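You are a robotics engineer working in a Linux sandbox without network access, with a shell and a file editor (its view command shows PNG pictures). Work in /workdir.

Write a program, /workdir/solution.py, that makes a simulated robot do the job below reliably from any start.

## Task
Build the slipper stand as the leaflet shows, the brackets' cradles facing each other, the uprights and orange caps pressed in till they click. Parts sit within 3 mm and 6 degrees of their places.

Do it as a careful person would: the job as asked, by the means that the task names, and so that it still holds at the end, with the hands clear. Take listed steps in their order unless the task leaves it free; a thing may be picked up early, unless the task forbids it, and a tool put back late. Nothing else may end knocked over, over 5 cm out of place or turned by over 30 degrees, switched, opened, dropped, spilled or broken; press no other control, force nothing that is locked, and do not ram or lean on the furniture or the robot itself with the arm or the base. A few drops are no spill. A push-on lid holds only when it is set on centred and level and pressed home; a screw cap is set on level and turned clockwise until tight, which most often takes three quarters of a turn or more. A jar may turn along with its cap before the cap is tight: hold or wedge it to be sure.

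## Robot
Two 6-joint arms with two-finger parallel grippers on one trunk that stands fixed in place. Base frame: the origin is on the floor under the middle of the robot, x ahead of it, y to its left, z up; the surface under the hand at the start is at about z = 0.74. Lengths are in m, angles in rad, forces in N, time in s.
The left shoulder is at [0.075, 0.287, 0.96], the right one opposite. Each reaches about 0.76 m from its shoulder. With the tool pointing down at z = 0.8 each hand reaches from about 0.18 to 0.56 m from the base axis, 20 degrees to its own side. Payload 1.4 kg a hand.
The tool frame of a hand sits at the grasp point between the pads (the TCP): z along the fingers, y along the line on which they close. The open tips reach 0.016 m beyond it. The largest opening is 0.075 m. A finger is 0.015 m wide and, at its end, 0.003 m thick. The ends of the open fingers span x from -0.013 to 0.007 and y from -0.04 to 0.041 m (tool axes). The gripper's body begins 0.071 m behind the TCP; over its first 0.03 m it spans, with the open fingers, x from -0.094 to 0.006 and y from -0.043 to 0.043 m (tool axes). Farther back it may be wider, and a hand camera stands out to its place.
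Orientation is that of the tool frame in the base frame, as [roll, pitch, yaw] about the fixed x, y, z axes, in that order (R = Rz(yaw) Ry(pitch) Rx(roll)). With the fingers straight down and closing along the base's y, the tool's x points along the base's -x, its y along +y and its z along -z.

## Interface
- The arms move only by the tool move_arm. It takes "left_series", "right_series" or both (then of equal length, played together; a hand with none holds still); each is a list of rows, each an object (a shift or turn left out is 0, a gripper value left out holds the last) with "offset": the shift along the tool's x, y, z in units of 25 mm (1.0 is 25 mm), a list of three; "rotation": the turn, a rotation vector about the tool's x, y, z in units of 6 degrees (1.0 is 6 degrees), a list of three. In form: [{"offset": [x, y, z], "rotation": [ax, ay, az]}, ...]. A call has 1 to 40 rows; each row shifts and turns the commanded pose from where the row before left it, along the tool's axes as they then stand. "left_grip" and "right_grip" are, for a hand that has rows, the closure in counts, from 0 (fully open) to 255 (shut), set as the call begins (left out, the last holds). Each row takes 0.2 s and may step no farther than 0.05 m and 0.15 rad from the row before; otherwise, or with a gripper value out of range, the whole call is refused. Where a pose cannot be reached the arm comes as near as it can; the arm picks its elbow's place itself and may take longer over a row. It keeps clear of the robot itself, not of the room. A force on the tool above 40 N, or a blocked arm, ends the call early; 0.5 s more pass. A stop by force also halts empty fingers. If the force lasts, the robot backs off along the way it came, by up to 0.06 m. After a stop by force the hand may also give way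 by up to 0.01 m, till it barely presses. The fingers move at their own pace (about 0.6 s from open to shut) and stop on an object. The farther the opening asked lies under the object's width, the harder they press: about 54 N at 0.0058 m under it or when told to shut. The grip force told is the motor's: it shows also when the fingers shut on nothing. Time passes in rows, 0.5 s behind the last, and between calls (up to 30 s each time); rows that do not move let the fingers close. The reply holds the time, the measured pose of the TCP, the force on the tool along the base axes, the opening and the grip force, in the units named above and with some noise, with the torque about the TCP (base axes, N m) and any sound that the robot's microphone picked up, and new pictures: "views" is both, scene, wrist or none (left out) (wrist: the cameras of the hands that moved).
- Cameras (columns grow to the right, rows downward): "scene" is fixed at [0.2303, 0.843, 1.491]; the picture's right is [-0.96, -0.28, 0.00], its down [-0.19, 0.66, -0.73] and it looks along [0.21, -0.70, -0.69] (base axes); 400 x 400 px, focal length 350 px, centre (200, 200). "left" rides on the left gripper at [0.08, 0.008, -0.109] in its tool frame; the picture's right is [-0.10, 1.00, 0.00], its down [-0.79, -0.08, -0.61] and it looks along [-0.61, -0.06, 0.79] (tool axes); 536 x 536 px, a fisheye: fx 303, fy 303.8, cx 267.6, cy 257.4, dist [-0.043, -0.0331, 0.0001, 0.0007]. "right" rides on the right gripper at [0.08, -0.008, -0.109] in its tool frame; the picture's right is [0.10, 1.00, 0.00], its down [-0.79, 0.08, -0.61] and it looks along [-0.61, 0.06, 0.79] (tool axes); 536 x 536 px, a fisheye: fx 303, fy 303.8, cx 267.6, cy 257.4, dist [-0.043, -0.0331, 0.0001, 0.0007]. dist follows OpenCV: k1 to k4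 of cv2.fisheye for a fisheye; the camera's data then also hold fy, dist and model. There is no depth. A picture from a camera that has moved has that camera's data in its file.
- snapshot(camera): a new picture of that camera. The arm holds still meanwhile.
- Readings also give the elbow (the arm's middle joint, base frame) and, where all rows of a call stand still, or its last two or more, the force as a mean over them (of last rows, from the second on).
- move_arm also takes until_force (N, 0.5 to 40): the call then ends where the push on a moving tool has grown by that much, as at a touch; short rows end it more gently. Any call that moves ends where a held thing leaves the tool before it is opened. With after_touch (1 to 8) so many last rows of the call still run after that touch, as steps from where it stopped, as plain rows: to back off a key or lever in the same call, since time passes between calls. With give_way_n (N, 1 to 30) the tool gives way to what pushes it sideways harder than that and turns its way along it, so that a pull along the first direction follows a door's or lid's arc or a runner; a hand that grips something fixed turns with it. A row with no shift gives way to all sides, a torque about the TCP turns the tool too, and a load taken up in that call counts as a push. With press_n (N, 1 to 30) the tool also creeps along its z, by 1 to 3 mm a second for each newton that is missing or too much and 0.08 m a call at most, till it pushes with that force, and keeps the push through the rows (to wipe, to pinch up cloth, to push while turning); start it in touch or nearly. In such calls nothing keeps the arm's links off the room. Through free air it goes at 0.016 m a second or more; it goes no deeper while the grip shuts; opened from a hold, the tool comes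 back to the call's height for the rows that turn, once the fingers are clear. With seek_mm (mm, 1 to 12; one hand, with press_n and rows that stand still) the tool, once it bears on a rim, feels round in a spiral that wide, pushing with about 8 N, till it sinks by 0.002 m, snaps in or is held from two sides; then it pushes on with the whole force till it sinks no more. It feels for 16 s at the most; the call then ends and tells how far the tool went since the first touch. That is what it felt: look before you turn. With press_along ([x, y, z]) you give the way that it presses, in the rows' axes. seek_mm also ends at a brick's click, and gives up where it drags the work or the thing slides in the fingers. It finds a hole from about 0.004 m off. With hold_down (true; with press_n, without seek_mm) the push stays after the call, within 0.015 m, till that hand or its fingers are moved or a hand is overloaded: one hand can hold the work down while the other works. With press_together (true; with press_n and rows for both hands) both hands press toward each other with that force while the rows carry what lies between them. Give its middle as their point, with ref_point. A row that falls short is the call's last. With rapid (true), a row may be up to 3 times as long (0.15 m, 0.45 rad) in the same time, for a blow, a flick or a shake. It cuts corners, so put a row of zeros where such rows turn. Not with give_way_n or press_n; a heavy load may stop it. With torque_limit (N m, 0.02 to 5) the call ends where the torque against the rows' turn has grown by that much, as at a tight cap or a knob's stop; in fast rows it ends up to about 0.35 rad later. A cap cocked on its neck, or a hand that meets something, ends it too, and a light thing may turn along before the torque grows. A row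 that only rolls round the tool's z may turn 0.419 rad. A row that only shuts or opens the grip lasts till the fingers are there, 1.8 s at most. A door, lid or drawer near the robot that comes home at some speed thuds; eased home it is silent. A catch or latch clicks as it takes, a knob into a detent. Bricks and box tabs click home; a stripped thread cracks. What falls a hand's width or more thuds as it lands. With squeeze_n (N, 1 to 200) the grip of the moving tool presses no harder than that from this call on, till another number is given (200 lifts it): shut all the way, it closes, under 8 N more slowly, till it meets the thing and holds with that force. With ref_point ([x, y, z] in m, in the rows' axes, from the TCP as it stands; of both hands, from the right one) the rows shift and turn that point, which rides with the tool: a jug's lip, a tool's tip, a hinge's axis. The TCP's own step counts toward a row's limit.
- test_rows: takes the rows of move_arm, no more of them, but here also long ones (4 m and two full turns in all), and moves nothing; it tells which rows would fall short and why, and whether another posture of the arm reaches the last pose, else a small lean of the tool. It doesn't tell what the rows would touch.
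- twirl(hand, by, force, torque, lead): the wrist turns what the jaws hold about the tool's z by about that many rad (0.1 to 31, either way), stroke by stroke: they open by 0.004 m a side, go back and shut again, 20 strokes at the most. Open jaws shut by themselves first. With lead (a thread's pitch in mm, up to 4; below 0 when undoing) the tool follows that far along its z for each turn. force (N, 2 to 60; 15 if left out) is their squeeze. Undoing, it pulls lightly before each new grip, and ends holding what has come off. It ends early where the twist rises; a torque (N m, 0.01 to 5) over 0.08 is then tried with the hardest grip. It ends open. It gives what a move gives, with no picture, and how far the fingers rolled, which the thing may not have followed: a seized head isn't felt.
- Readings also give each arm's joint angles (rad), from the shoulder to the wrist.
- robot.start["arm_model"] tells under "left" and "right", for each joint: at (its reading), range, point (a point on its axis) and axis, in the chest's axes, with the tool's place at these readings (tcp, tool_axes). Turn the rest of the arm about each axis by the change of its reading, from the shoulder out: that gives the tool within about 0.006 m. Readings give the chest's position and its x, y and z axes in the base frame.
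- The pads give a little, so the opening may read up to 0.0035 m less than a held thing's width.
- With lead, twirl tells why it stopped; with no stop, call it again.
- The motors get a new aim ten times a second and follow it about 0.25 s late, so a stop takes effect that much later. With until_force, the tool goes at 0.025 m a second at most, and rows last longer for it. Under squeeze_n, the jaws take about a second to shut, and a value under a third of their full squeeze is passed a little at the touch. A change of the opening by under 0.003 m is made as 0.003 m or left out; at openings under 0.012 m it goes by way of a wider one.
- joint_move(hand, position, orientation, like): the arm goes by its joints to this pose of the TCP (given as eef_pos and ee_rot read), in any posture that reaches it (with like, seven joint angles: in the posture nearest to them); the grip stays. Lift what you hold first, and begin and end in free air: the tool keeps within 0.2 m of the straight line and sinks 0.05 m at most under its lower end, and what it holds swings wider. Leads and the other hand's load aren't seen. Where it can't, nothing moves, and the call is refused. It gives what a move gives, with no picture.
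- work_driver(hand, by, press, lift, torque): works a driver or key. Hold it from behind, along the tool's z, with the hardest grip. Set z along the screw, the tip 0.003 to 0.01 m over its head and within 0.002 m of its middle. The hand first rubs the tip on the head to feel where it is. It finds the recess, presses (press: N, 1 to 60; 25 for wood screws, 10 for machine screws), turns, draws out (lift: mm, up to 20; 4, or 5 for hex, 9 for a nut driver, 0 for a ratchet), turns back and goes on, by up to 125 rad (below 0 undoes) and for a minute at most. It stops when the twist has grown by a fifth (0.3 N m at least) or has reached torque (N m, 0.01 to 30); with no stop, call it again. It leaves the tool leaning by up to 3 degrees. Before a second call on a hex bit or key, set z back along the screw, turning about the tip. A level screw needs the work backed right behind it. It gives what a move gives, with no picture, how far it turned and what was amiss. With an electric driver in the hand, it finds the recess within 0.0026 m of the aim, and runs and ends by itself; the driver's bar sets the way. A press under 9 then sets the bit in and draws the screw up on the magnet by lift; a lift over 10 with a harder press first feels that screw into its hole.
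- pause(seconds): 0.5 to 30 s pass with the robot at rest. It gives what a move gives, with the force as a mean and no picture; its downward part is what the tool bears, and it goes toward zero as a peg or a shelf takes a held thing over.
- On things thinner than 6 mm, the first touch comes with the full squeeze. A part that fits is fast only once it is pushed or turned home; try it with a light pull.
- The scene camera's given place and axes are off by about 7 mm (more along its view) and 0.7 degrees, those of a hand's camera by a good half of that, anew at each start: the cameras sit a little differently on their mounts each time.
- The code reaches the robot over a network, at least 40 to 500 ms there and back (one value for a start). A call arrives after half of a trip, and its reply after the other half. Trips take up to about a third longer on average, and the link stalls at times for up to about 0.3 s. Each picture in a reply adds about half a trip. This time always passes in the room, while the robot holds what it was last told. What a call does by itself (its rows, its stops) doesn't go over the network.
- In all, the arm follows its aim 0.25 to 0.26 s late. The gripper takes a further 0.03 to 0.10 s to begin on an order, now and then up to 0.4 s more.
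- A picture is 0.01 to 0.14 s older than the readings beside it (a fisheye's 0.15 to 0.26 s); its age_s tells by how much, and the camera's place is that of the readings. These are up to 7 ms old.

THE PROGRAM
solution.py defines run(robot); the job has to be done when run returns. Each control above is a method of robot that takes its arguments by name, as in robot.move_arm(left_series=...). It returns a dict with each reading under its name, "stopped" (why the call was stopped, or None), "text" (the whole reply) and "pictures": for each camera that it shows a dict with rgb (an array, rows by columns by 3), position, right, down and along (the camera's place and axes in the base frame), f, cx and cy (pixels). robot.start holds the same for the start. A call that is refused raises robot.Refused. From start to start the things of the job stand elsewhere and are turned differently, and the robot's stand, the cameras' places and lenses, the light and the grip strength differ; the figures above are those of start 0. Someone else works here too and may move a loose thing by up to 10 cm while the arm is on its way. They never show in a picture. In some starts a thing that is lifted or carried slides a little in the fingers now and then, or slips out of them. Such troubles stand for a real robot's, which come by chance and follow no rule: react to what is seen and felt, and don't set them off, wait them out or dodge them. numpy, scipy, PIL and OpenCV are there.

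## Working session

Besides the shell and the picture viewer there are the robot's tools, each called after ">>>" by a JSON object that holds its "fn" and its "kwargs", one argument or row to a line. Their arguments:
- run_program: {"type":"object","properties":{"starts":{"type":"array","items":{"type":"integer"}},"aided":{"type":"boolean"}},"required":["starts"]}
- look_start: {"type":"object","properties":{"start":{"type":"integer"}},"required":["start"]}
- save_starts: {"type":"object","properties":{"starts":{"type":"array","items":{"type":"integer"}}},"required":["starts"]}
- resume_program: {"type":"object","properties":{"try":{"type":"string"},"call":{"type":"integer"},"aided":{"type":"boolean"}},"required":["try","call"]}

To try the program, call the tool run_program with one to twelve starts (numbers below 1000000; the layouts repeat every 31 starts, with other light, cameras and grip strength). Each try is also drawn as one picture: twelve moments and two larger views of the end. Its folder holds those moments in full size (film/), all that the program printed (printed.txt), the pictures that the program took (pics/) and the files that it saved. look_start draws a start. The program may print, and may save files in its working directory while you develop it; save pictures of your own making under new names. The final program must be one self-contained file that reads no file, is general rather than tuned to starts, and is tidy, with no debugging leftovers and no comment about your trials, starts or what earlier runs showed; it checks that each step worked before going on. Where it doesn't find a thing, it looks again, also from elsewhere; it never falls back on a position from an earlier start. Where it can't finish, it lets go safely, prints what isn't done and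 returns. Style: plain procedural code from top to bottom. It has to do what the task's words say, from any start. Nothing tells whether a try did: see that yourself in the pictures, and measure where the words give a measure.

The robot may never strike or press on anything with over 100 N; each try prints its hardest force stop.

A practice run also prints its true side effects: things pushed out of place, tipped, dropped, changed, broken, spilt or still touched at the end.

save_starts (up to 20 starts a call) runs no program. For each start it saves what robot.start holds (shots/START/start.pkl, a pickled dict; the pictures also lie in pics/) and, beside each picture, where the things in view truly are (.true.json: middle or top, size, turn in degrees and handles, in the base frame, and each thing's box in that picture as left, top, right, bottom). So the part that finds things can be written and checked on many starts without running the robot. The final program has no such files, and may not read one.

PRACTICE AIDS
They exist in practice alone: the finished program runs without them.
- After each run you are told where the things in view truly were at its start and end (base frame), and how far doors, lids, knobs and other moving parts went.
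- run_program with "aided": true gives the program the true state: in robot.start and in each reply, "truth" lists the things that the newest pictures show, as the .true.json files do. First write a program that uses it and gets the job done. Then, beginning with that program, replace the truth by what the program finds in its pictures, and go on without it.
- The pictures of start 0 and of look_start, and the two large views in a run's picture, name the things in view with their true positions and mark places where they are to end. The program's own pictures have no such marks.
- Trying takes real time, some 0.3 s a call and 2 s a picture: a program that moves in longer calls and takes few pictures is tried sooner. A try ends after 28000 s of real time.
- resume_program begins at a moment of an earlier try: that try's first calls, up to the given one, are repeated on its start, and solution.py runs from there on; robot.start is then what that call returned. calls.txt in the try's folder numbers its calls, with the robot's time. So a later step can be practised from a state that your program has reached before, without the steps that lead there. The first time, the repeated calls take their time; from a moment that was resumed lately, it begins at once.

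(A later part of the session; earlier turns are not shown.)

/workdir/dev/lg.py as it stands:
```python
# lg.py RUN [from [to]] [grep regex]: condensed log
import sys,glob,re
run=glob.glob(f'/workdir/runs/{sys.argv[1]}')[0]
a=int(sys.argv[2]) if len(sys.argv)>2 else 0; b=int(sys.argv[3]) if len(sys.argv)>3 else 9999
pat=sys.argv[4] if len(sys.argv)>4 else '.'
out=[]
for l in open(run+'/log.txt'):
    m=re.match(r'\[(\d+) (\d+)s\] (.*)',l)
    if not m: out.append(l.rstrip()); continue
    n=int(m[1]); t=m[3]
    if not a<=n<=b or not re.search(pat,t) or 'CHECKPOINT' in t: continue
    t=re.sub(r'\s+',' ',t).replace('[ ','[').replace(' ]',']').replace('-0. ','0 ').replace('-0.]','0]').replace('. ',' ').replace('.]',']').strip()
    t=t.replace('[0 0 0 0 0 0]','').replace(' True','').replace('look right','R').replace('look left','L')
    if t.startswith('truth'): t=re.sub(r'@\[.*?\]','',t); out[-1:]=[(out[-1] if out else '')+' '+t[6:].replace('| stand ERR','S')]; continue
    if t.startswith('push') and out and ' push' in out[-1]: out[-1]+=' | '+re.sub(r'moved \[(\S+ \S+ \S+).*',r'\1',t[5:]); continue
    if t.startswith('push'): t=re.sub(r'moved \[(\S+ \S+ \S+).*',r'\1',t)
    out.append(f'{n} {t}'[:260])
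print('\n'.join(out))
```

```bash
cd /workdir && grep -n "stopped\|reach" runs/018_start*/log.txt | cut -c1-230; for n in $(grep "stopped" runs/018_start9/log.txt | sed 's/^\[\([0-9]*\) .*/\1/'); do echo "--- $n"; python dev/lg.py 018_start9 $((n-22)) $((n+8)) | cut -c1-250; done | head -70
```

```text
runs/018_start14/log.txt:630:[645 1505s] TEXT move_arm stopped in row 2 (right hand): the arm was blocked (hand on something outside); the commanded pose is now the measured one
runs/018_start18/log.txt:661:[701 1296s] TEXT move_arm stopped in row 2 (right hand): the arm was blocked (hand on something outside); the commanded pose is now the measured one
runs/018_start22/log.txt:375:[409 848s] TEXT move_arm stopped in row 7 (left hand): the held thing left the tool; the commanded pose is now the measured one
runs/018_start22/log.txt:473:[508 1072s] TEXT move_arm stopped in row 9 (left hand): the arm was blocked; the commanded pose is now the measured one
runs/018_start29/log.txt:521:[567 1111s] TEXT move_arm left hand out of reach, approached as far as the arm can: row 1 (row 1: the arm would meet the robot's body; short by 0.007 m and 0.035 rad)
runs/018_start9/log.txt:84:[96 195s] TEXT move_arm stopped in row 4 (right hand): the arm was blocked; the commanded pose is now the measured one
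runs/018_start9/log.txt:88:[99 198s] TEXT move_arm stopped in row 1 (right hand): the arm was blocked; the commanded pose is now the measured one
runs/018_start9/log.txt:90:[101 200s] TEXT move_arm stopped in row 1 (right hand): the arm was blocked; the commanded pose is now the measured one
runs/018_start9/log.txt:92:[103 202s] TEXT move_arm stopped in row 1 (right hand): the arm was blocked; the commanded pose is now the measured one
runs/018_start9/log.txt:94:[105 205s] TEXT move_arm stopped in row 1 (right hand): the arm was blocked; the commanded pose is now the measured one
runs/018_start9/log.txt:107:[127 227s] TEXT move_arm stopped in row 8 (right hand): the arm was blocked; the commanded pose is now the measured one
runs/018_start9/log.txt:260:[289 520s] TEXT move_arm stopped in row 1 (left hand): the force on the tool passed its limit at 42 N (the readings are from after the stop); the commanded pose is now the measured one
runs/018_start9/log.txt:264:[296 526s] TEXT move_arm stopped in row 1 (left hand): the force on the tool passed its limit at 52 N (the readings are from after the stop); the commanded pose is now the measured one
runs/018_start9/log.txt:783:[843 1402s] TEXT move_arm left hand out of reach, approached as far as the arm can: row 1 (row 1: the arm would meet the robot's body; short by 0.008 m and 0.035 rad)
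--- 96
74 TEXT move_arm heard: snap
74 push 12 -1.4 1.1 -1
74 PRESS
75 push 0 -0.1 0.1 -1.1
76 PRESS_HOME None
76 PLAN tube4 right cost 12.7 grasp [-2 0 17 12 140 -4] to [-64 151 101 0 0 80] final cpu 1
79 travel right 18s miss [2.4 2.2 4.9] q [16 7 124 5 17 19] w 0.0304
80 R 0.90 jump [1 1.6 -1.5] stand [-0.1 0.1 0] | tube4 108/108 [0 0.2 -0.2 -0.2 0 0] tube4 ERR[0 0.2 -0.2] y-90.0 t0 S[0.3 0.3 0]
82 R 0.91 jump [-0.1 0.2 -0.5] stand [-0.1 0.1 0] | tube4 120/124 [0 0 1.1 0 0 0] tube4 ERR[0 0.2 0.9] y-90.0 t0 S[0.2 0.4 0]
84 settle [2.7 1.9 0 0.3 -0.5 0] -> [0.6 1.7 -0.7 0.2 0.1 -0.1] n 1
88 settle [2.6 1.3 -6.4 0.2 0.1 -0.1] -> [-1.8 -1.2 -0.3 -0.3 0.5 -0.4] n 4
90 R 0.93 jump [0.2 -0.1 -0.7] stand [-0.1 0.1 0] | tube4 52/53 [0.1 0.5 0 -0.3 0 0] tube4 ERR[0 0.7 0.8] y-90.0 t0 S[0.2 0.5 0]
91 PICK w 0.0118
92 R 0.93 jump [-0.1 0.5 -0.5] stand [0 0.1 0] | tube4 69/71 [-0.5 -0.1 -0.4 0.1 0 -0.1] tube4 ERR[0.2 0.1 2] y-90.0 t1 S[0.1 0.5 0]
94 travel right 10s miss [0.6 0.5 -4.4] q [69 53 49 31 1 -2] w 0.0118
95 R 0.87 jump [4 -4.6 -8.1] stand [0.5 -1.5 0] | tube4 41/45 [0.3 0.1 0.2 -0.1 0 0.1] tube4 ERR[0.1 -0.7 0.4] y-10.0 t2 S[0.7 -0.9 0]
96 TEXT move_arm stopped in row 4 (right hand): the arm was blocked; the commanded pose is now the measured one
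96 RESYNC right [12 -40 14 -32 -16 17]
98 R 0.86 jump [0 -0.3 -0.4] stand [0.1 -0.1 0] | tube4 42/46 [0 0 0 0.1 0 0] tube4 ERR[0.8 -1.2 1.2] y-10.0 t1 S[0.8 -1.1 0]
99 TEXT move_arm stopped in row 1 (right hand): the arm was blocked; the commanded pose is now the measured one
99 RESYNC right [2 -34 -1 -30 -1 10]
101 TEXT move_arm stopped in row 1 (right hand): the arm was blocked; the commanded pose is now the measured one
101 RESYNC right [0 -34 0 -28 0 14]
103 TEXT move_arm stopped in row 1 (right hand): the arm was blocked; the commanded pose is now the measured one
103 RESYNC right [0 -34 0 -26 0 12]
--- 99
79 travel right 18s miss [2.4 2.2 4.9] q [16 7 124 5 17 19] w 0.0304
80 R 0.90 jump [1 1.6 -1.5] stand [-0.1 0.1 0] | tube4 108/108 [0 0.2 -0.2 -0.2 0 0] tube4 ERR[0 0.2 -0.2] y-90.0 t0 S[0.3 0.3 0]
82 R 0.91 jump [-0.1 0.2 -0.5] stand [-0.1 0.1 0] | tube4 120/124 [0 0 1.1 0 0 0] tube4 ERR[0 0.2 0.9] y-90.0 t0 S[0.2 0.4 0]
84 settle [2.7 1.9 0 0.3 -0.5 0] -> [0.6 1.7 -0.7 0.2 0.1 -0.1] n 1
88 settle [2.6 1.3 -6.4 0.2 0.1 -0.1] -> [-1.8 -1.2 -0.3 -0.3 0.5 -0.4] n 4
90 R 0.93 jump [0.2 -0.1 -0.7] stand [-0.1 0.1 0] | tube4 52/53 [0.1 0.5 0 -0.3 0 0] tube4 ERR[0 0.7 0.8] y-90.0 t0 S[0.2 0.5 0]
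91 PICK w 0.0118
92 R 0.93 jump [-0.1 0.5 -0.5] stand [0 0.1 0] | tube4 69/71 [-0.5 -0.1 -0.4 0.1 0 -0.1] tube4 ERR[0.2 0.1 2] y-90.0 t1 S[0.1 0.5 0]
94 travel right 10s miss [0.6 0.5 -4.4] q [69 53 49 31 1 -2] w 0.0118
95 R 0.87 jump [4 -4.6 -8.1] stand [0.5 -1.5 0] | tube4 41/45 [0.3 0.1 0.2 -0.1 0 0.1] tube4 ERR[0.1 -0.7 0.4] y-10.0 t2 S[0.7 -0.9 0]
96 TEXT move_arm stopped in row 4 (right hand): the arm was blocked; the commanded pose is now the measured one
96 RESYNC right [12 -40 14 -32 -16 17]
98 R 0.86 jump [0 -0.3 -0.4] stand [0.1 -0.1 0] | tube4 42/46 [0 0 0 0.1 0 0] tube4 ERR[0.8 -1.2 1.2] y-10.0 t1 S[0.8 -1.1 0]
99 TEXT move_arm stopped in row 1 (right hand): the arm was blocked; the commanded pose is now the measured one
99 RESYNC right [2 -34 -1 -30 -1 10]
101 TEXT move_arm stopped in row 1 (right hand): the arm was blocked; the commanded pose is now the measured one
101 RESYNC right [0 -34 0 -28 0 14]
103 TEXT move_arm stopped in row 1 (right hand): the arm was blocked; the commanded pose is now the measured one
103 RESYNC right [0 -34 0 -26 0 12]
105 TEXT move_arm stopped in row 1 (right hand): the arm was blocked; the commanded pose is now the measured one
105 RESYNC right [-1 -34 0 -25 0 12]
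106 settle [1.7 6.1 6.3 1.4 -0.4 -0.3] -> [1 3.1 5 0.8 -0.2 -0.1] n 8 False
--- 101
79 travel right 18s miss [2.4 2.2 4.9] q [16 7 124 5 17 19] w 0.0304
80 R 0.90 jump [1 1.6 -1.5] stand [-0.1 0.1 0] | tube4 108/108 [0 0.2 -0.2 -0.2 0 0] tube4 ERR[0 0.2 -0.2] y-90.0 t0 S[0.3 0.3 0]
82 R 0.91 jump [-0.1 0.2 -0.5] stand [-0.1 0.1 0] | tube4 120/124 [0 0 1.1 0 0 0] tube4 ERR[0 0.2 0.9] y-90.0 t0 S[0.2 0.4 0]
84 settle [2.7 1.9 0 0.3 -0.5 0] -> [0.6 1.7 -0.7 0.2 0.1 -0.1] n 1
88 settle [2.6 1.3 -6.4 0.2 0.1 -0.1] -> [-1.8 -1.2 -0.3 -0.3 0.5 -0.4] n 4
90 R 0.93 jump [0.2 -0.1 -0.7] stand [-0.1 0.1 0] | tube4 52/53 [0.1 0.5 0 -0.3 0 0] tube4 ERR[0 0.7 0.8] y-90.0 t0 S[0.2 0.5 0]
91 PICK w 0.0118
92 R 0.93 jump [-0.1 0.5 -0.5] stand [0 0.1 0] | tube4 69/71 [-0.5 -0.1 -0.4 0.1 0 -0.1] tube4 ERR[0.2 0.1 2] y-90.0 t1 S[0.1 0.5 0]
94 travel right 10s miss [0.6 0.5 -4.4] q [69 53 49 31 1 -2] w 0.0118
95 R 0.87 jump [4 -4.6 -8.1] stand [0.5 -1.5 0] | tube4 41/45 [0.3 0.1 0.2 -0.1 0 0.1] tube4 ERR[0.1 -0.7 0.4] y-10.0 t2 S[0.7 -0.9 0]
96 TEXT move_arm stopped in row 4 (right hand): the arm was blocked; the commanded pose is now the measured one
96 RESYNC right [12 -40 14 -32 -16 17]
98 R 0.86 jump [0 -0.3 -0.4] stand [0.1 -0.1 0] | tube4 42/46 [0 0 0 0.1 0 0] tube4 ERR[0.8 -1.2 1.2] y-10.0 t1 S[0.8 -1.1 0]
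99 TEXT move_arm stopped in row 1 (right hand): the arm was blocked; the commanded pose is now the measured one
99 RESYNC right [2 -34 -1 -30 -1 10]
101 TEXT move_arm stopped in row 1 (right hand): the arm was blocked; the commanded pose is now the measured one
101 RESYNC right [0 -34 0 -28 0 14]
103 TEXT move_arm stopped in row 1 (right hand): the arm was blocked; the commanded pose is now the measured one
103 RESYNC right [0 -34 0 -26 0 12]
105 TEXT move_arm stopped in row 1 (right hand): the arm was blocked; the commanded pose is now the measured one
```

```bash
cd /workdir && wc -l src/*.py && cat src/1_base.py src/2_shapes.py
```

```text
   61 src/1_base.py
  119 src/2_shapes.py
  219 src/3_sight.py
  250 src/4_arm.py
  222 src/5_look.py
  329 src/6_plan.py
  185 src/7_search.py
  344 src/8_handle.py
 1729 total
"""Builds the slipper stand in the leaflet's order: uprights, brackets, rods, caps.

Places are given in the frame of the work board: the origin is the middle of its top, x points away
from the robot and z up. Poses are 4 x 4 matrices. Each hand fits the outlines of the known shapes to
its pictures, which tells it where it truly is and where the parts are.
"""
import cv2
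import numpy as np
from numpy.linalg import inv, norm
from scipy.linalg import block_diag
from scipy.spatial import ConvexHull, KDTree
from scipy.spatial.transform import Rotation

DEG = np.pi / 180
X, Y, Z = np.eye(3)
ARMS = {}
PARTS = []
RANDOM = np.random.default_rng(0)


# ---------------------------------------------------------------- poses

def pose(place=(0, 0, 0), turn=(0, 0, 0)):
    """Poses from places and rotation vectors."""
    place, turn = np.broadcast_arrays(np.asarray(place, float), np.asarray(turn, float))
    T = np.zeros(place.shape[:-1] + (4, 4))
    T[..., :3, :3] = Rotation.from_rotvec(turn.reshape(-1, 3).copy()).as_matrix().reshape(place.shape + (3,))
    T[..., :3, 3] = place
    T[..., 3, 3] = 1
    return T


def spin(axis, angle):
    return pose(turn=np.multiply.outer(angle, axis))


def twist(six):
    return pose(six[..., :3], six[..., 3:])


def untwist(T):
    turn = Rotation.from_matrix(T[..., :3, :3].reshape(-1, 3, 3)).as_rotvec()
    return np.concatenate([T[..., :3, 3], turn.reshape(T.shape[:-2] + (3,))], -1)


def carry(T, points):
    return np.asarray(points) @ np.swapaxes(T[..., :3, :3], -1, -2) + T[..., None, :3, 3]


def unit(v):
    return v / (norm(v, axis=-1, keepdims=True) + 1e-12)


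def first(row):
    return row[0]


def grid(*ranges):
    return np.stack(np.meshgrid(*ranges, indexing='ij'), -1).reshape(-1, len(ranges))


# ---------------------------------------------------------------- shapes

# What things are made of. The brackets' plastic is LIT where it faces up.
UNKNOWN, DARK, WOOD, TABLE, METAL, ORANGE, PEG, HAND, CLOTH, HOLE, PLASTIC, LIT = range(12)
BLACK = (DARK, HAND, CLOTH, PLASTIC, LIT)
STAND_X, HALF_DEPTH, HALF_WIDTH = 0.03, 0.095, 0.15
SOCKET_TOP, CLOTH_TOP, TABLE_TOP = 0.0465, 0.0363, -0.012
CRADLES = np.array([0.063, 0.021, -0.021, -0.063])
HOLDERS = grid([0.035, 0.115], [-0.345, -0.405])
CUPS = grid([-0.125], [-0.225, -0.285, -0.345, -0.405])
FORKS = 0.221 + 0.055 * np.arange(4)


def solid(corners, stuff, outlined=True):
    """A convex body: its corners, its face planes and its edges with the two faces that meet there."""
    corners = np.asarray(corners, float)
    hull = ConvexHull(corners)
    planes, face = np.unique(np.round(hull.equations, 6) + 0.0, axis=0, return_inverse=True)
    face = face.ravel()
    edges = [(tri[k - 1], tri[k - 2], face[i], face[beside[k]])
             for i, (tri, beside) in enumerate(zip(hull.simplices, hull.neighbors))
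             for k in range(3) if face[i] < face[beside[k]]]
    middle = (corners.min(0) + corners.max(0)) / 2
    return dict(corners=corners, planes=planes, edges=np.array(edges), middle=middle,
                radius=norm(corners - middle, axis=1).max(), stuff=stuff, outlined=outlined)


def box(xs, ys, zs, stuff, outlined=True):
    return solid(grid(xs, ys, zs), stuff, outlined)


def lathe(profile, stuff, at=np.eye(4), sides=16):
    """A body of revolution about z, from (radius, z) pairs."""
    angle = np.arange(sides) * 2 * np.pi / sides
    ring = np.c_[np.cos(angle), np.sin(angle), 0 * angle] * (1 + (np.pi / sides) ** 2 / 6)
    return solid(carry(at, np.vstack([r * ring + z * Z for r, z in profile])), stuff)


def cylinder(radius, z0, z1, stuff, at=np.eye(4)):
    return lathe([(radius, z0), (radius, z1)], stuff, at)


def hollow(radius, bore, z0, z1, stuff, x, y):
    """An upright sleeve with the mouth of its bore on top."""
    at = pose((x, y, 0))
    return [cylinder(radius, z0, z1, stuff, at), cylinder(bore, z1 - 0.002, z1 + 0.00002, HOLE, at)]


def board_shape():
    """The board, the table, the parts' holders and the leaflet."""
    shape = [box((-0.1695, 0.1695), (-0.44, 0.44), (TABLE_TOP, 0), WOOD),
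             box((-0.21, 0.25), (-0.58, 0.54), (-0.04, TABLE_TOP), TABLE, False)]
    for x, y in HOLDERS:
        shape += hollow(0.0116, 0.0062, 0, 0.0195, PEG, x, y)
    for x, y in CUPS:
        shape += hollow(0.0086, 0.0057, 0, 0.011, PEG, x, y)
    shape += [box((x - 0.004, x + 0.004), (y + d - 0.002, y + d + 0.002), (0, 0.018), PEG, False)
              for x, y, d in grid((-0.1, 0.1), FORKS, (-0.0085, 0.0085))]
    leaflet = [(x, y, z) for x, z in ((0.21, TABLE_TOP), (0.34, 0.26), (0.45, TABLE_TOP)) for y in (-0.2, 0.3)]
    return shape + [solid(leaflet, UNKNOWN, False)]


def bottom_shape():
    """The origin lies in the middle, on the board."""
    shape = [box((-HALF_DEPTH, HALF_DEPTH), (-0.12, 0.12), (0.034, CLOTH_TOP), CLOTH, False)]
    for side in (-1, 1):
        along, y = pose((side * HALF_DEPTH, 0, 0.0325), X * np.pi / 2), side * HALF_WIDTH
        shape += [cylinder(0.0059, -0.139, 0.139, METAL, along), cylinder(0.007, -0.12, 0.12, CLOTH, along),
                  box((-0.085, 0.085), (y - 0.0076, y + 0.0076), (0.022, 0.039), DARK)]
        for end in (-1, 1):
            shape += hollow(0.0117, 0.0071, 0, SOCKET_TOP, DARK, end * HALF_DEPTH, y)
    return shape


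def bracket_shape():
    """Long along x, the cradles open toward -y, the origin in the middle of the underside."""
    shape = [box((-0.085, 0.085), (0.0039, 0.0088), (0.004, 0.0308), PLASTIC),
             box((-0.084, 0.084), (-0.0124, 0.0088), (0.004, 0.0148), PLASTIC)]
    wall = (0.0065, 0.0148), (0.0065, 0.0289), (0.0079, 0.031), (0.0104, 0.031), (0.0104, 0.0148)
    shape += [solid([(x + side * d, y, z) for d, z in wall for y in (-0.0128, 0.0039)], PLASTIC)
              for x, side in grid(CRADLES, (-1, 1))]
    for end in (-1, 1):
        shape += hollow(0.0117, 0.0072, 0, 0.0403, PLASTIC, end * HALF_DEPTH, 0)
    return shape


# A finger's cross-sections: z, x from and to, inner and outer face.
FINGER = np.array([(0.0143, -0.0057, 0.0065, 0, 0.0027), (-0.012, -0.0285, 0.0064, 0.0007, 0.0075),
                   (-0.0507, -0.059, 0.0072, 0.0029, 0.0227), (-0.064, -0.067, 0.0072, 0.0029, 0.0229)])


def finger_shape(side):
    rings = [[(x1, side * inner, z), (x1, side * outer, z), (x0, side * inner, z), (x0, side * min(outer, 0.006), z)]
             for z, x0, x1, inner, outer in FINGER]
    return [solid(rings[0] + rings[1], HAND), solid(rings[1] + rings[2] + rings[3], HAND)]


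BOARD = board_shape()
FINGERS = {side: finger_shape(side) for side in (-1, 1)}
PALM = [box((-0.094, 0.012), (-0.062, 0.062), (-0.3, -0.06), HAND, False)]
SHAPES = {'bottom': bottom_shape(),
          'tube': [cylinder(0.0065, -0.052, 0.075, METAL), cylinder(0.0056, -0.075, -0.051, METAL)],
          'rod': [cylinder(0.0059, -0.153, 0.153, METAL)],
          'bracket': bracket_shape(),
          'cap': [lathe([(0.0117, -0.0047), (0.0117, 0.0057), (0.008, 0.008)], ORANGE, sides=20),
                  cylinder(0.005, -0.0155, -0.004, ORANGE)]}
# The point of a part that goes into its seat first, how deep it goes, and the ways in which the part can rest.
TIPS = {'tube': -0.075 * Z, 'bracket': 0 * Z, 'rod': -0.153 * Z, 'cap': -0.0155 * Z}
ENDS = {'tube': np.outer((-0.075, 0.02), Z), 'bracket': np.outer((-HALF_DEPTH, HALF_DEPTH), X),
        'rod': np.outer((-0.153, 0.153), Z), 'cap': np.outer((-0.0155, 0.008), Z)}
HALF_LENGTHS = {'tube': 0.075, 'bracket': 0.107, 'rod': 0.153, 'cap': 0.008}
DEPTHS = {'tube': 0.0205, 'bracket': 0.0202, 'rod': 0.0153, 'cap': 0.0108}
BRACKET_Z = SOCKET_TOP - DEPTHS['tube'] + 0.15 - DEPTHS['bracket']
RESTS = {kind: [pose(height * Z, axis * angle * DEG) for height, angle in rests] for kind, axis, rests in (
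    ('tube', Y, [(0.0065, 90), (0.075, 0)]), ('rod', Y, [(0.006, 90)]),
    ('bracket', X, [(0, 0), (0.0117, -90), (0.0126, 90), (0.0405, 180)]),
    ('cap', Y, [(0.0155, 0), (0.0117, 90), (0.008, 180), (0.0126, 55)]))}
```

```bash
cd /workdir && cat src/4_arm.py
```

```text
# ---------------------------------------------------------------- arms

JOINTS = [0, 1, 3, 4, 5, 6]
AXES = np.array([Z, Y, Y, Y, X, Z])
UPRIGHT = np.array([0, 0, 0, 0, 0, np.pi / 2, 0])
FRICTION = np.array([9, 26, 19, 23, 18, 13]) / 1000
PLAY = np.array([3.1, 0.5, 0, 0.3, 1.3, 0.7]) / 1000
JERK = np.array([1.5, 2, 2.7, 3, 1.8, 1.8]) / 1000
SUBSETS = grid(*[(0, 1)] * 6)
STIFFNESS = np.array([80, 80, 80, 10, 10, 10])
BACKLASH = np.array([2, 3, 3, 4, 4, 4]) / 1000
FIRST_DOUBT = np.diag(np.r_[0.018, 0.018, 0.008, 0.01, 0.01, 0.025, 0.015, 0.012, 0.012, 0.045, 0.025, 0.04,
                            0.0025, 0.0025, 0.005, [0.006] * 3, BACKLASH] ** 2)
FULL_OPENING = 0.075


def read_pose(reply, hand):
    return pose(reply[hand + '_eef_pos'], Rotation.from_euler('xyz', reply[hand + '_ee_rot']).as_rotvec())


def new_arm(robot, hand):
    """An arm's state. Its joint angles count from the posture in which it points straight up.

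    errors holds how the truth differs from the readings: the base's pose, the joints' zeros, the
    camera's mount and the joints' backlash of the moment."""
    start, model = robot.start, robot.start['arm_model'][hand]
    chest = np.eye(4)
    chest[:3] = np.c_[np.transpose(start['chest axes']), start['chest position']]
    T, points, signs = chest, [], []
    for j, axis in zip(JOINTS, AXES):
        point, way = np.array(model['point'][j]), unit(np.array(model['axis'][j]))
        points.append(carry(T, [point])[0])
        signs.append(np.sign(T[:3, :3] @ way @ axis))
        T = T @ pose(point) @ spin(way, UPRIGHT[j] - model['at'][j]) @ pose(-point)
    points[0][2] = points[1][2]
    points[4] = points[5] = np.array([points[3][0], points[3][1], points[4][2]])
    links = np.diff(np.vstack([[0, 0, 0], *points, carry(T, [model['tcp']])]), axis=0)
    links[1:, 1] = 0
    tool = read_pose(start, hand)
    arm = dict(robot=robot, hand=hand, links=links, signs=signs, board=np.eye(4), command=tool, held=None, parked=False,
               limits=np.sort((np.array(model['range']) - UPRIGHT[:, None])[JOINTS] * np.c_[signs], axis=1),
               mount=inv(tool) @ new_view(start['pictures'][hand])['camera'], errors=np.zeros(24),
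               doubt=FIRST_DOUBT, located=False, lag=np.array([-FRICTION, FRICTION]), sense=np.zeros(6), grip=0,
               mount_checks=0, heard='', failures=[])
    arm['q'] = arm['aim'] = joints(arm, tool)
    take_reply(arm, start)
    return arm


def frames(arm, q):
    """The frames of the six joints and the tool as the readings have them, in the base frame."""
    out = [np.eye(4)]
    for j, axis in enumerate(AXES):
        out.append(out[-1] @ pose(arm['links'][j], q[..., j, None] * axis))
    return out[1:] + [out[-1] @ pose(arm['links'][6])]


def joints(arm, T):
    """The inverse of frames."""
    links = arm['links']
    wrist = T[..., :3, 3] - T[..., :3, :3] @ links[6] - links[0]
    swing = np.arctan2(wrist[..., 1], wrist[..., 0])
    R = spin(Z, -swing) @ T
    pitch = np.arctan2(R[..., 0, 2], R[..., 2, 2]) % (2 * np.pi)
    out = norm(wrist[..., :2], axis=-1) - links[1, 0] - links[4, 2] * np.sin(pitch)
    up = wrist[..., 2] - links[4, 2] * np.cos(pitch)
    a, b = norm(links[2]), norm(links[3])
    bend = np.arccos(np.clip((out ** 2 + up ** 2 - a * a - b * b) / (2 * a * b), -1, 1))
    shoulder = np.arctan2(out, up) - np.arctan2(b * np.sin(bend), a + b * np.cos(bend))
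    elbow = bend - np.arctan2(links[3, 0], links[3, 2])
    return np.stack([swing, shoulder, elbow, pitch - shoulder - elbow, -np.arcsin(np.clip(R[..., 1, 2], -1, 1)),
                     np.arctan2(R[..., 1, 0], R[..., 1, 1])], -1)


def base_of(arm, errors=None):
    """The base frame's true pose on the board."""
    return twist((arm['errors'] if errors is None else errors)[..., :6]) @ inv(arm['board'])


def true_frames(arm, q, errors=None):
    errors = arm['errors'] if errors is None else errors
    return [base_of(arm, errors) @ T for T in frames(arm, q + errors[..., 6:12] + errors[..., 18:])]


def tool_of(arm, q=None):
    return true_frames(arm, arm['q'] if q is None else q)[6]


def joints_for(arm, T):
    """The readings at which the tool truly has this pose."""
    return joints(arm, inv(base_of(arm)) @ T) - arm['errors'][6:12] - arm['errors'][18:]


def camera_of(arm, q, errors=None):
    errors = arm['errors'] if errors is None else errors
    return true_frames(arm, q, errors)[6] @ arm['mount'] @ twist(errors[..., 12:18])


def jacobian(arm, q, point):
    F = np.array(true_frames(arm, q)[:6])
    axes = np.einsum('jab,jb->ja', F[:, :3, :3], AXES)
    return np.c_[np.cross(axes, point - F[:, :3, 3]), axes].T


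def learn(arm, measure, shift, before, after):
    """Takes a measured twist of a pose that depends on the arm's errors into these errors."""
    now = measure(arm['errors'])
    J = untwist(inv(now) @ measure(arm['errors'] + 1e-5 * np.eye(24))).T / 1e-5
    gain = arm['doubt'] @ J.T @ inv(before)
    for _ in range(3):
        arm['errors'] = arm['errors'] + gain @ untwist(inv(measure(arm['errors'])) @ now @ twist(shift))
    arm['doubt'] = arm['doubt'] - gain @ (before - after) @ gain.T


def doubt_of(arm, measure, doubt):
    J = untwist(inv(measure(arm['errors'])) @ measure(arm['errors'] + 1e-5 * np.eye(24))).T / 1e-5
    return J @ doubt @ J.T


def heard_in(reply):
    return ' '.join(line for line in reply['text'].splitlines() if 'heard' in line)


def read_joints(arm, reply):
    """The motors' angles that agree best with the pose and the joint angles in the reply."""
    told = (np.array(reply[arm['hand'] + '_joint angles']) - UPRIGHT)[JOINTS] * arm['signs']
    q = joints(arm, read_pose(reply, arm['hand']))
    if np.abs(q - told).max() > 0.2:
        return told
    J = jacobian(arm, q, tool_of(arm, q)[:3, 3]) * np.c_[[3, 3, 3, 1, 1, 1]]
    return q + np.linalg.solve(J.T @ J + np.eye(6), told - q)


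def take_reply(arm, reply):
    """Notes the readings. The links trail the motors a little, and what was known of the backlash fades on the way."""
    hand, arm['motors'] = arm['hand'], read_joints(arm, reply)
    lag = (arm['aim'] - arm['motors']) * (not reply['stopped'])
    q = arm['motors'] - PLAY * np.tanh(lag / 0.005) - 0.05 * np.clip(lag, -0.15, 0.15)
    kept = np.r_[np.ones(18), np.full(6, np.exp(-norm(q - arm['q']) / 0.4))]
    arm.update(q=q, errors=arm['errors'] * kept, width=reply[hand + '_grip_width'], stopped=reply['stopped'],
               doubt=arm['doubt'] * np.outer(kept, kept) + np.diag(np.pad(BACKLASH, (18, 0)) ** 2 * (1 - kept ** 2)),
               force=np.array(reply[hand + '_ft_force']), text=reply['text'], heard=arm['heard'] + heard_in(reply),
               angles=[float(angle) for angle in reply[hand + '_joint angles']])


def resync(arm):
    """Makes the commanded pose a known one again after a call that ended early or fell short."""
    T = frames(arm, arm['motors'])[6]
    arm.update(command=T, aim=arm['motors'])
    try:
        take_reply(arm, arm['robot'].joint_move(hand=arm['hand'], position=T[:3, 3].tolist(), like=arm['angles'],
                                                orientation=Rotation.from_matrix(T[:3, :3]).as_euler('xyz').tolist()))
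    except arm['robot'].Refused:
        arm['parked'] = False


def send(arm, aims, opening=None):
    """Commands a series of joint angles, one or more rows each, and the fingers' opening."""
    hand, series = arm['hand'], [arm['aim']]
    for aim in aims:
        step = untwist(inv(frames(arm, series[-1])[6]) @ frames(arm, aim)[6])
        count = int(max(norm(step[:3]) / 0.045, norm(step[3:]) / 0.14)) + 1
        series += list(np.linspace(series[-1], aim, count + 1)[1:])
    if opening is not None:
        arm['grip'] = int(round(255 * (1 - np.clip(opening / FULL_OPENING, 0, 1))))
    for k in range(1, len(series), 40):
        poses = frames(arm, np.array(series[k:k + 40]))[6]
        steps = untwist(inv(np.concatenate([[arm['command']], poses[:-1]])) @ poses)
        rows = [{'offset': (s[:3] / 0.025).tolist(), 'rotation': (s[3:] / (6 * DEG)).tolist()} for s in steps]
        try:
            reply = arm['robot'].move_arm(**{hand + '_series': rows, hand + '_grip': arm['grip']})
        except arm['robot'].Refused:
            return False
        arm.update(command=poses[-1], aim=series[k + len(poses) - 1], parked=False)
        take_reply(arm, reply)
        if arm['stopped'] or 'out of reach' in arm['text']:
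            resync(arm)
            return False
    return True


def lag_of(arm, sense):
    """How far the command has to lead joints that move in this sense (-1 to 1)."""
    return arm['lag'].mean(0) + sense * (arm['lag'][1] - arm['lag'][0]) / 2


def follow(arm, path, opening=None):
    """Moves through joint angles, leading each joint by its friction, which it learns on the way."""
    aims, last, run = [], arm['q'], np.zeros(6)
    for q in path:
        arm['sense'] = np.clip(arm['sense'] + (q - last) / 0.003, -1, 1)
        run = np.where(run * (q - last) < 0, 0, run) + q - last
        aims.append(q + lag_of(arm, arm['sense']))
        last = q
    if not send(arm, aims + aims[-1:], opening):
        return False
    lag = arm['aim'] - arm['q']
    if np.abs(lag).max() > 0.13:
        resync(arm)
        return False
    for j in np.flatnonzero((np.abs(run) > 0.02) & (np.abs(lag) < 2 * FRICTION + 0.01)):
        arm['lag'][int(run[j] > 0), j] += 0.5 * (lag[j] - arm['lag'][int(run[j] > 0), j])
    return True


def eased(corners, counts):
    """Rows along a broken line in joint space that start and end gently; counts are the legs' lengths in rows."""
    marks = np.r_[0, np.cumsum(counts) + 1e-6 * np.arange(1, len(counts) + 1)]
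    t = np.linspace(0, 1, int(np.ceil(1.3 * marks[-1])) + 2)[1:]
    t = (t - 0.6 * np.sin(2 * np.pi * t) / (2 * np.pi)) * marks[-1]
    return np.array([np.interp(t, marks, column) for column in np.transpose(corners)]).T


def glide(arm, goal, pace=0.012, opening=None):
    """Moves the tool in a straight line, by about pace a row."""
    now = tool_of(arm)
    step = untwist(inv(now) @ goal)
    count = max(norm(step[:3]) / pace, norm(step[3:]) / (4 * pace))
    return follow(arm, joints_for(arm, now @ twist(eased([np.zeros(6), step], [count]))), opening)


def miss_of(arm, goal, point):
    """How far a point on the tool is from where it would be with the tool at the goal, and the turn that is missing."""
    now = tool_of(arm)
    return np.r_[(carry(goal, [point]) - carry(now, [point]))[0], untwist(goal @ inv(now))[3:]]


def nudge(arm, miss, point, slack):
    """One small correction. Each joint that moves adds a jerk of its own, so only those that pay take part."""
    J = jacobian(arm, arm['q'], carry(tool_of(arm), [point])[0]) / slack[:, None]
    some = J * SUBSETS[:, None]
    steps = np.linalg.solve(np.swapaxes(some, 1, 2) @ some + 40 ** 2 * np.eye(6), (miss / slack @ some)[..., None])[..., 0]
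    jerks = (JERK * np.where(steps * arm['sense'] < 0, 1.3, 1) * SUBSETS + 0.15 * np.abs(steps)) * norm(J, axis=0)
    step = steps[(((steps @ J.T - miss / slack) ** 2 + 0.5 * jerks ** 2).sum(1)[1:]).argmin() + 1]
    sense, lag = np.sign(step), arm['aim'] - arm['q']
    lead = np.where(sense * lag > 0.75 * sense * lag_of(arm, sense), lag, 0.85 * lag_of(arm, sense))
    arm['sense'] = np.where(sense == 0, arm['sense'], sense)
    return send(arm, [np.where(sense == 0, arm['aim'], arm['q'] + step + lead)])


def settle(arm, goal, point, slack, tries=6):
    """Corrects the tool's pose by the readings till it is within the slack (place of the point, turn)."""
    for _ in range(tries):
        miss = miss_of(arm, goal, point)
        if (np.abs(miss) < slack).all():
            return True
        nudge(arm, miss, point, slack)
    return (np.abs(miss_of(arm, goal, point)) < 2 * slack).all()
```

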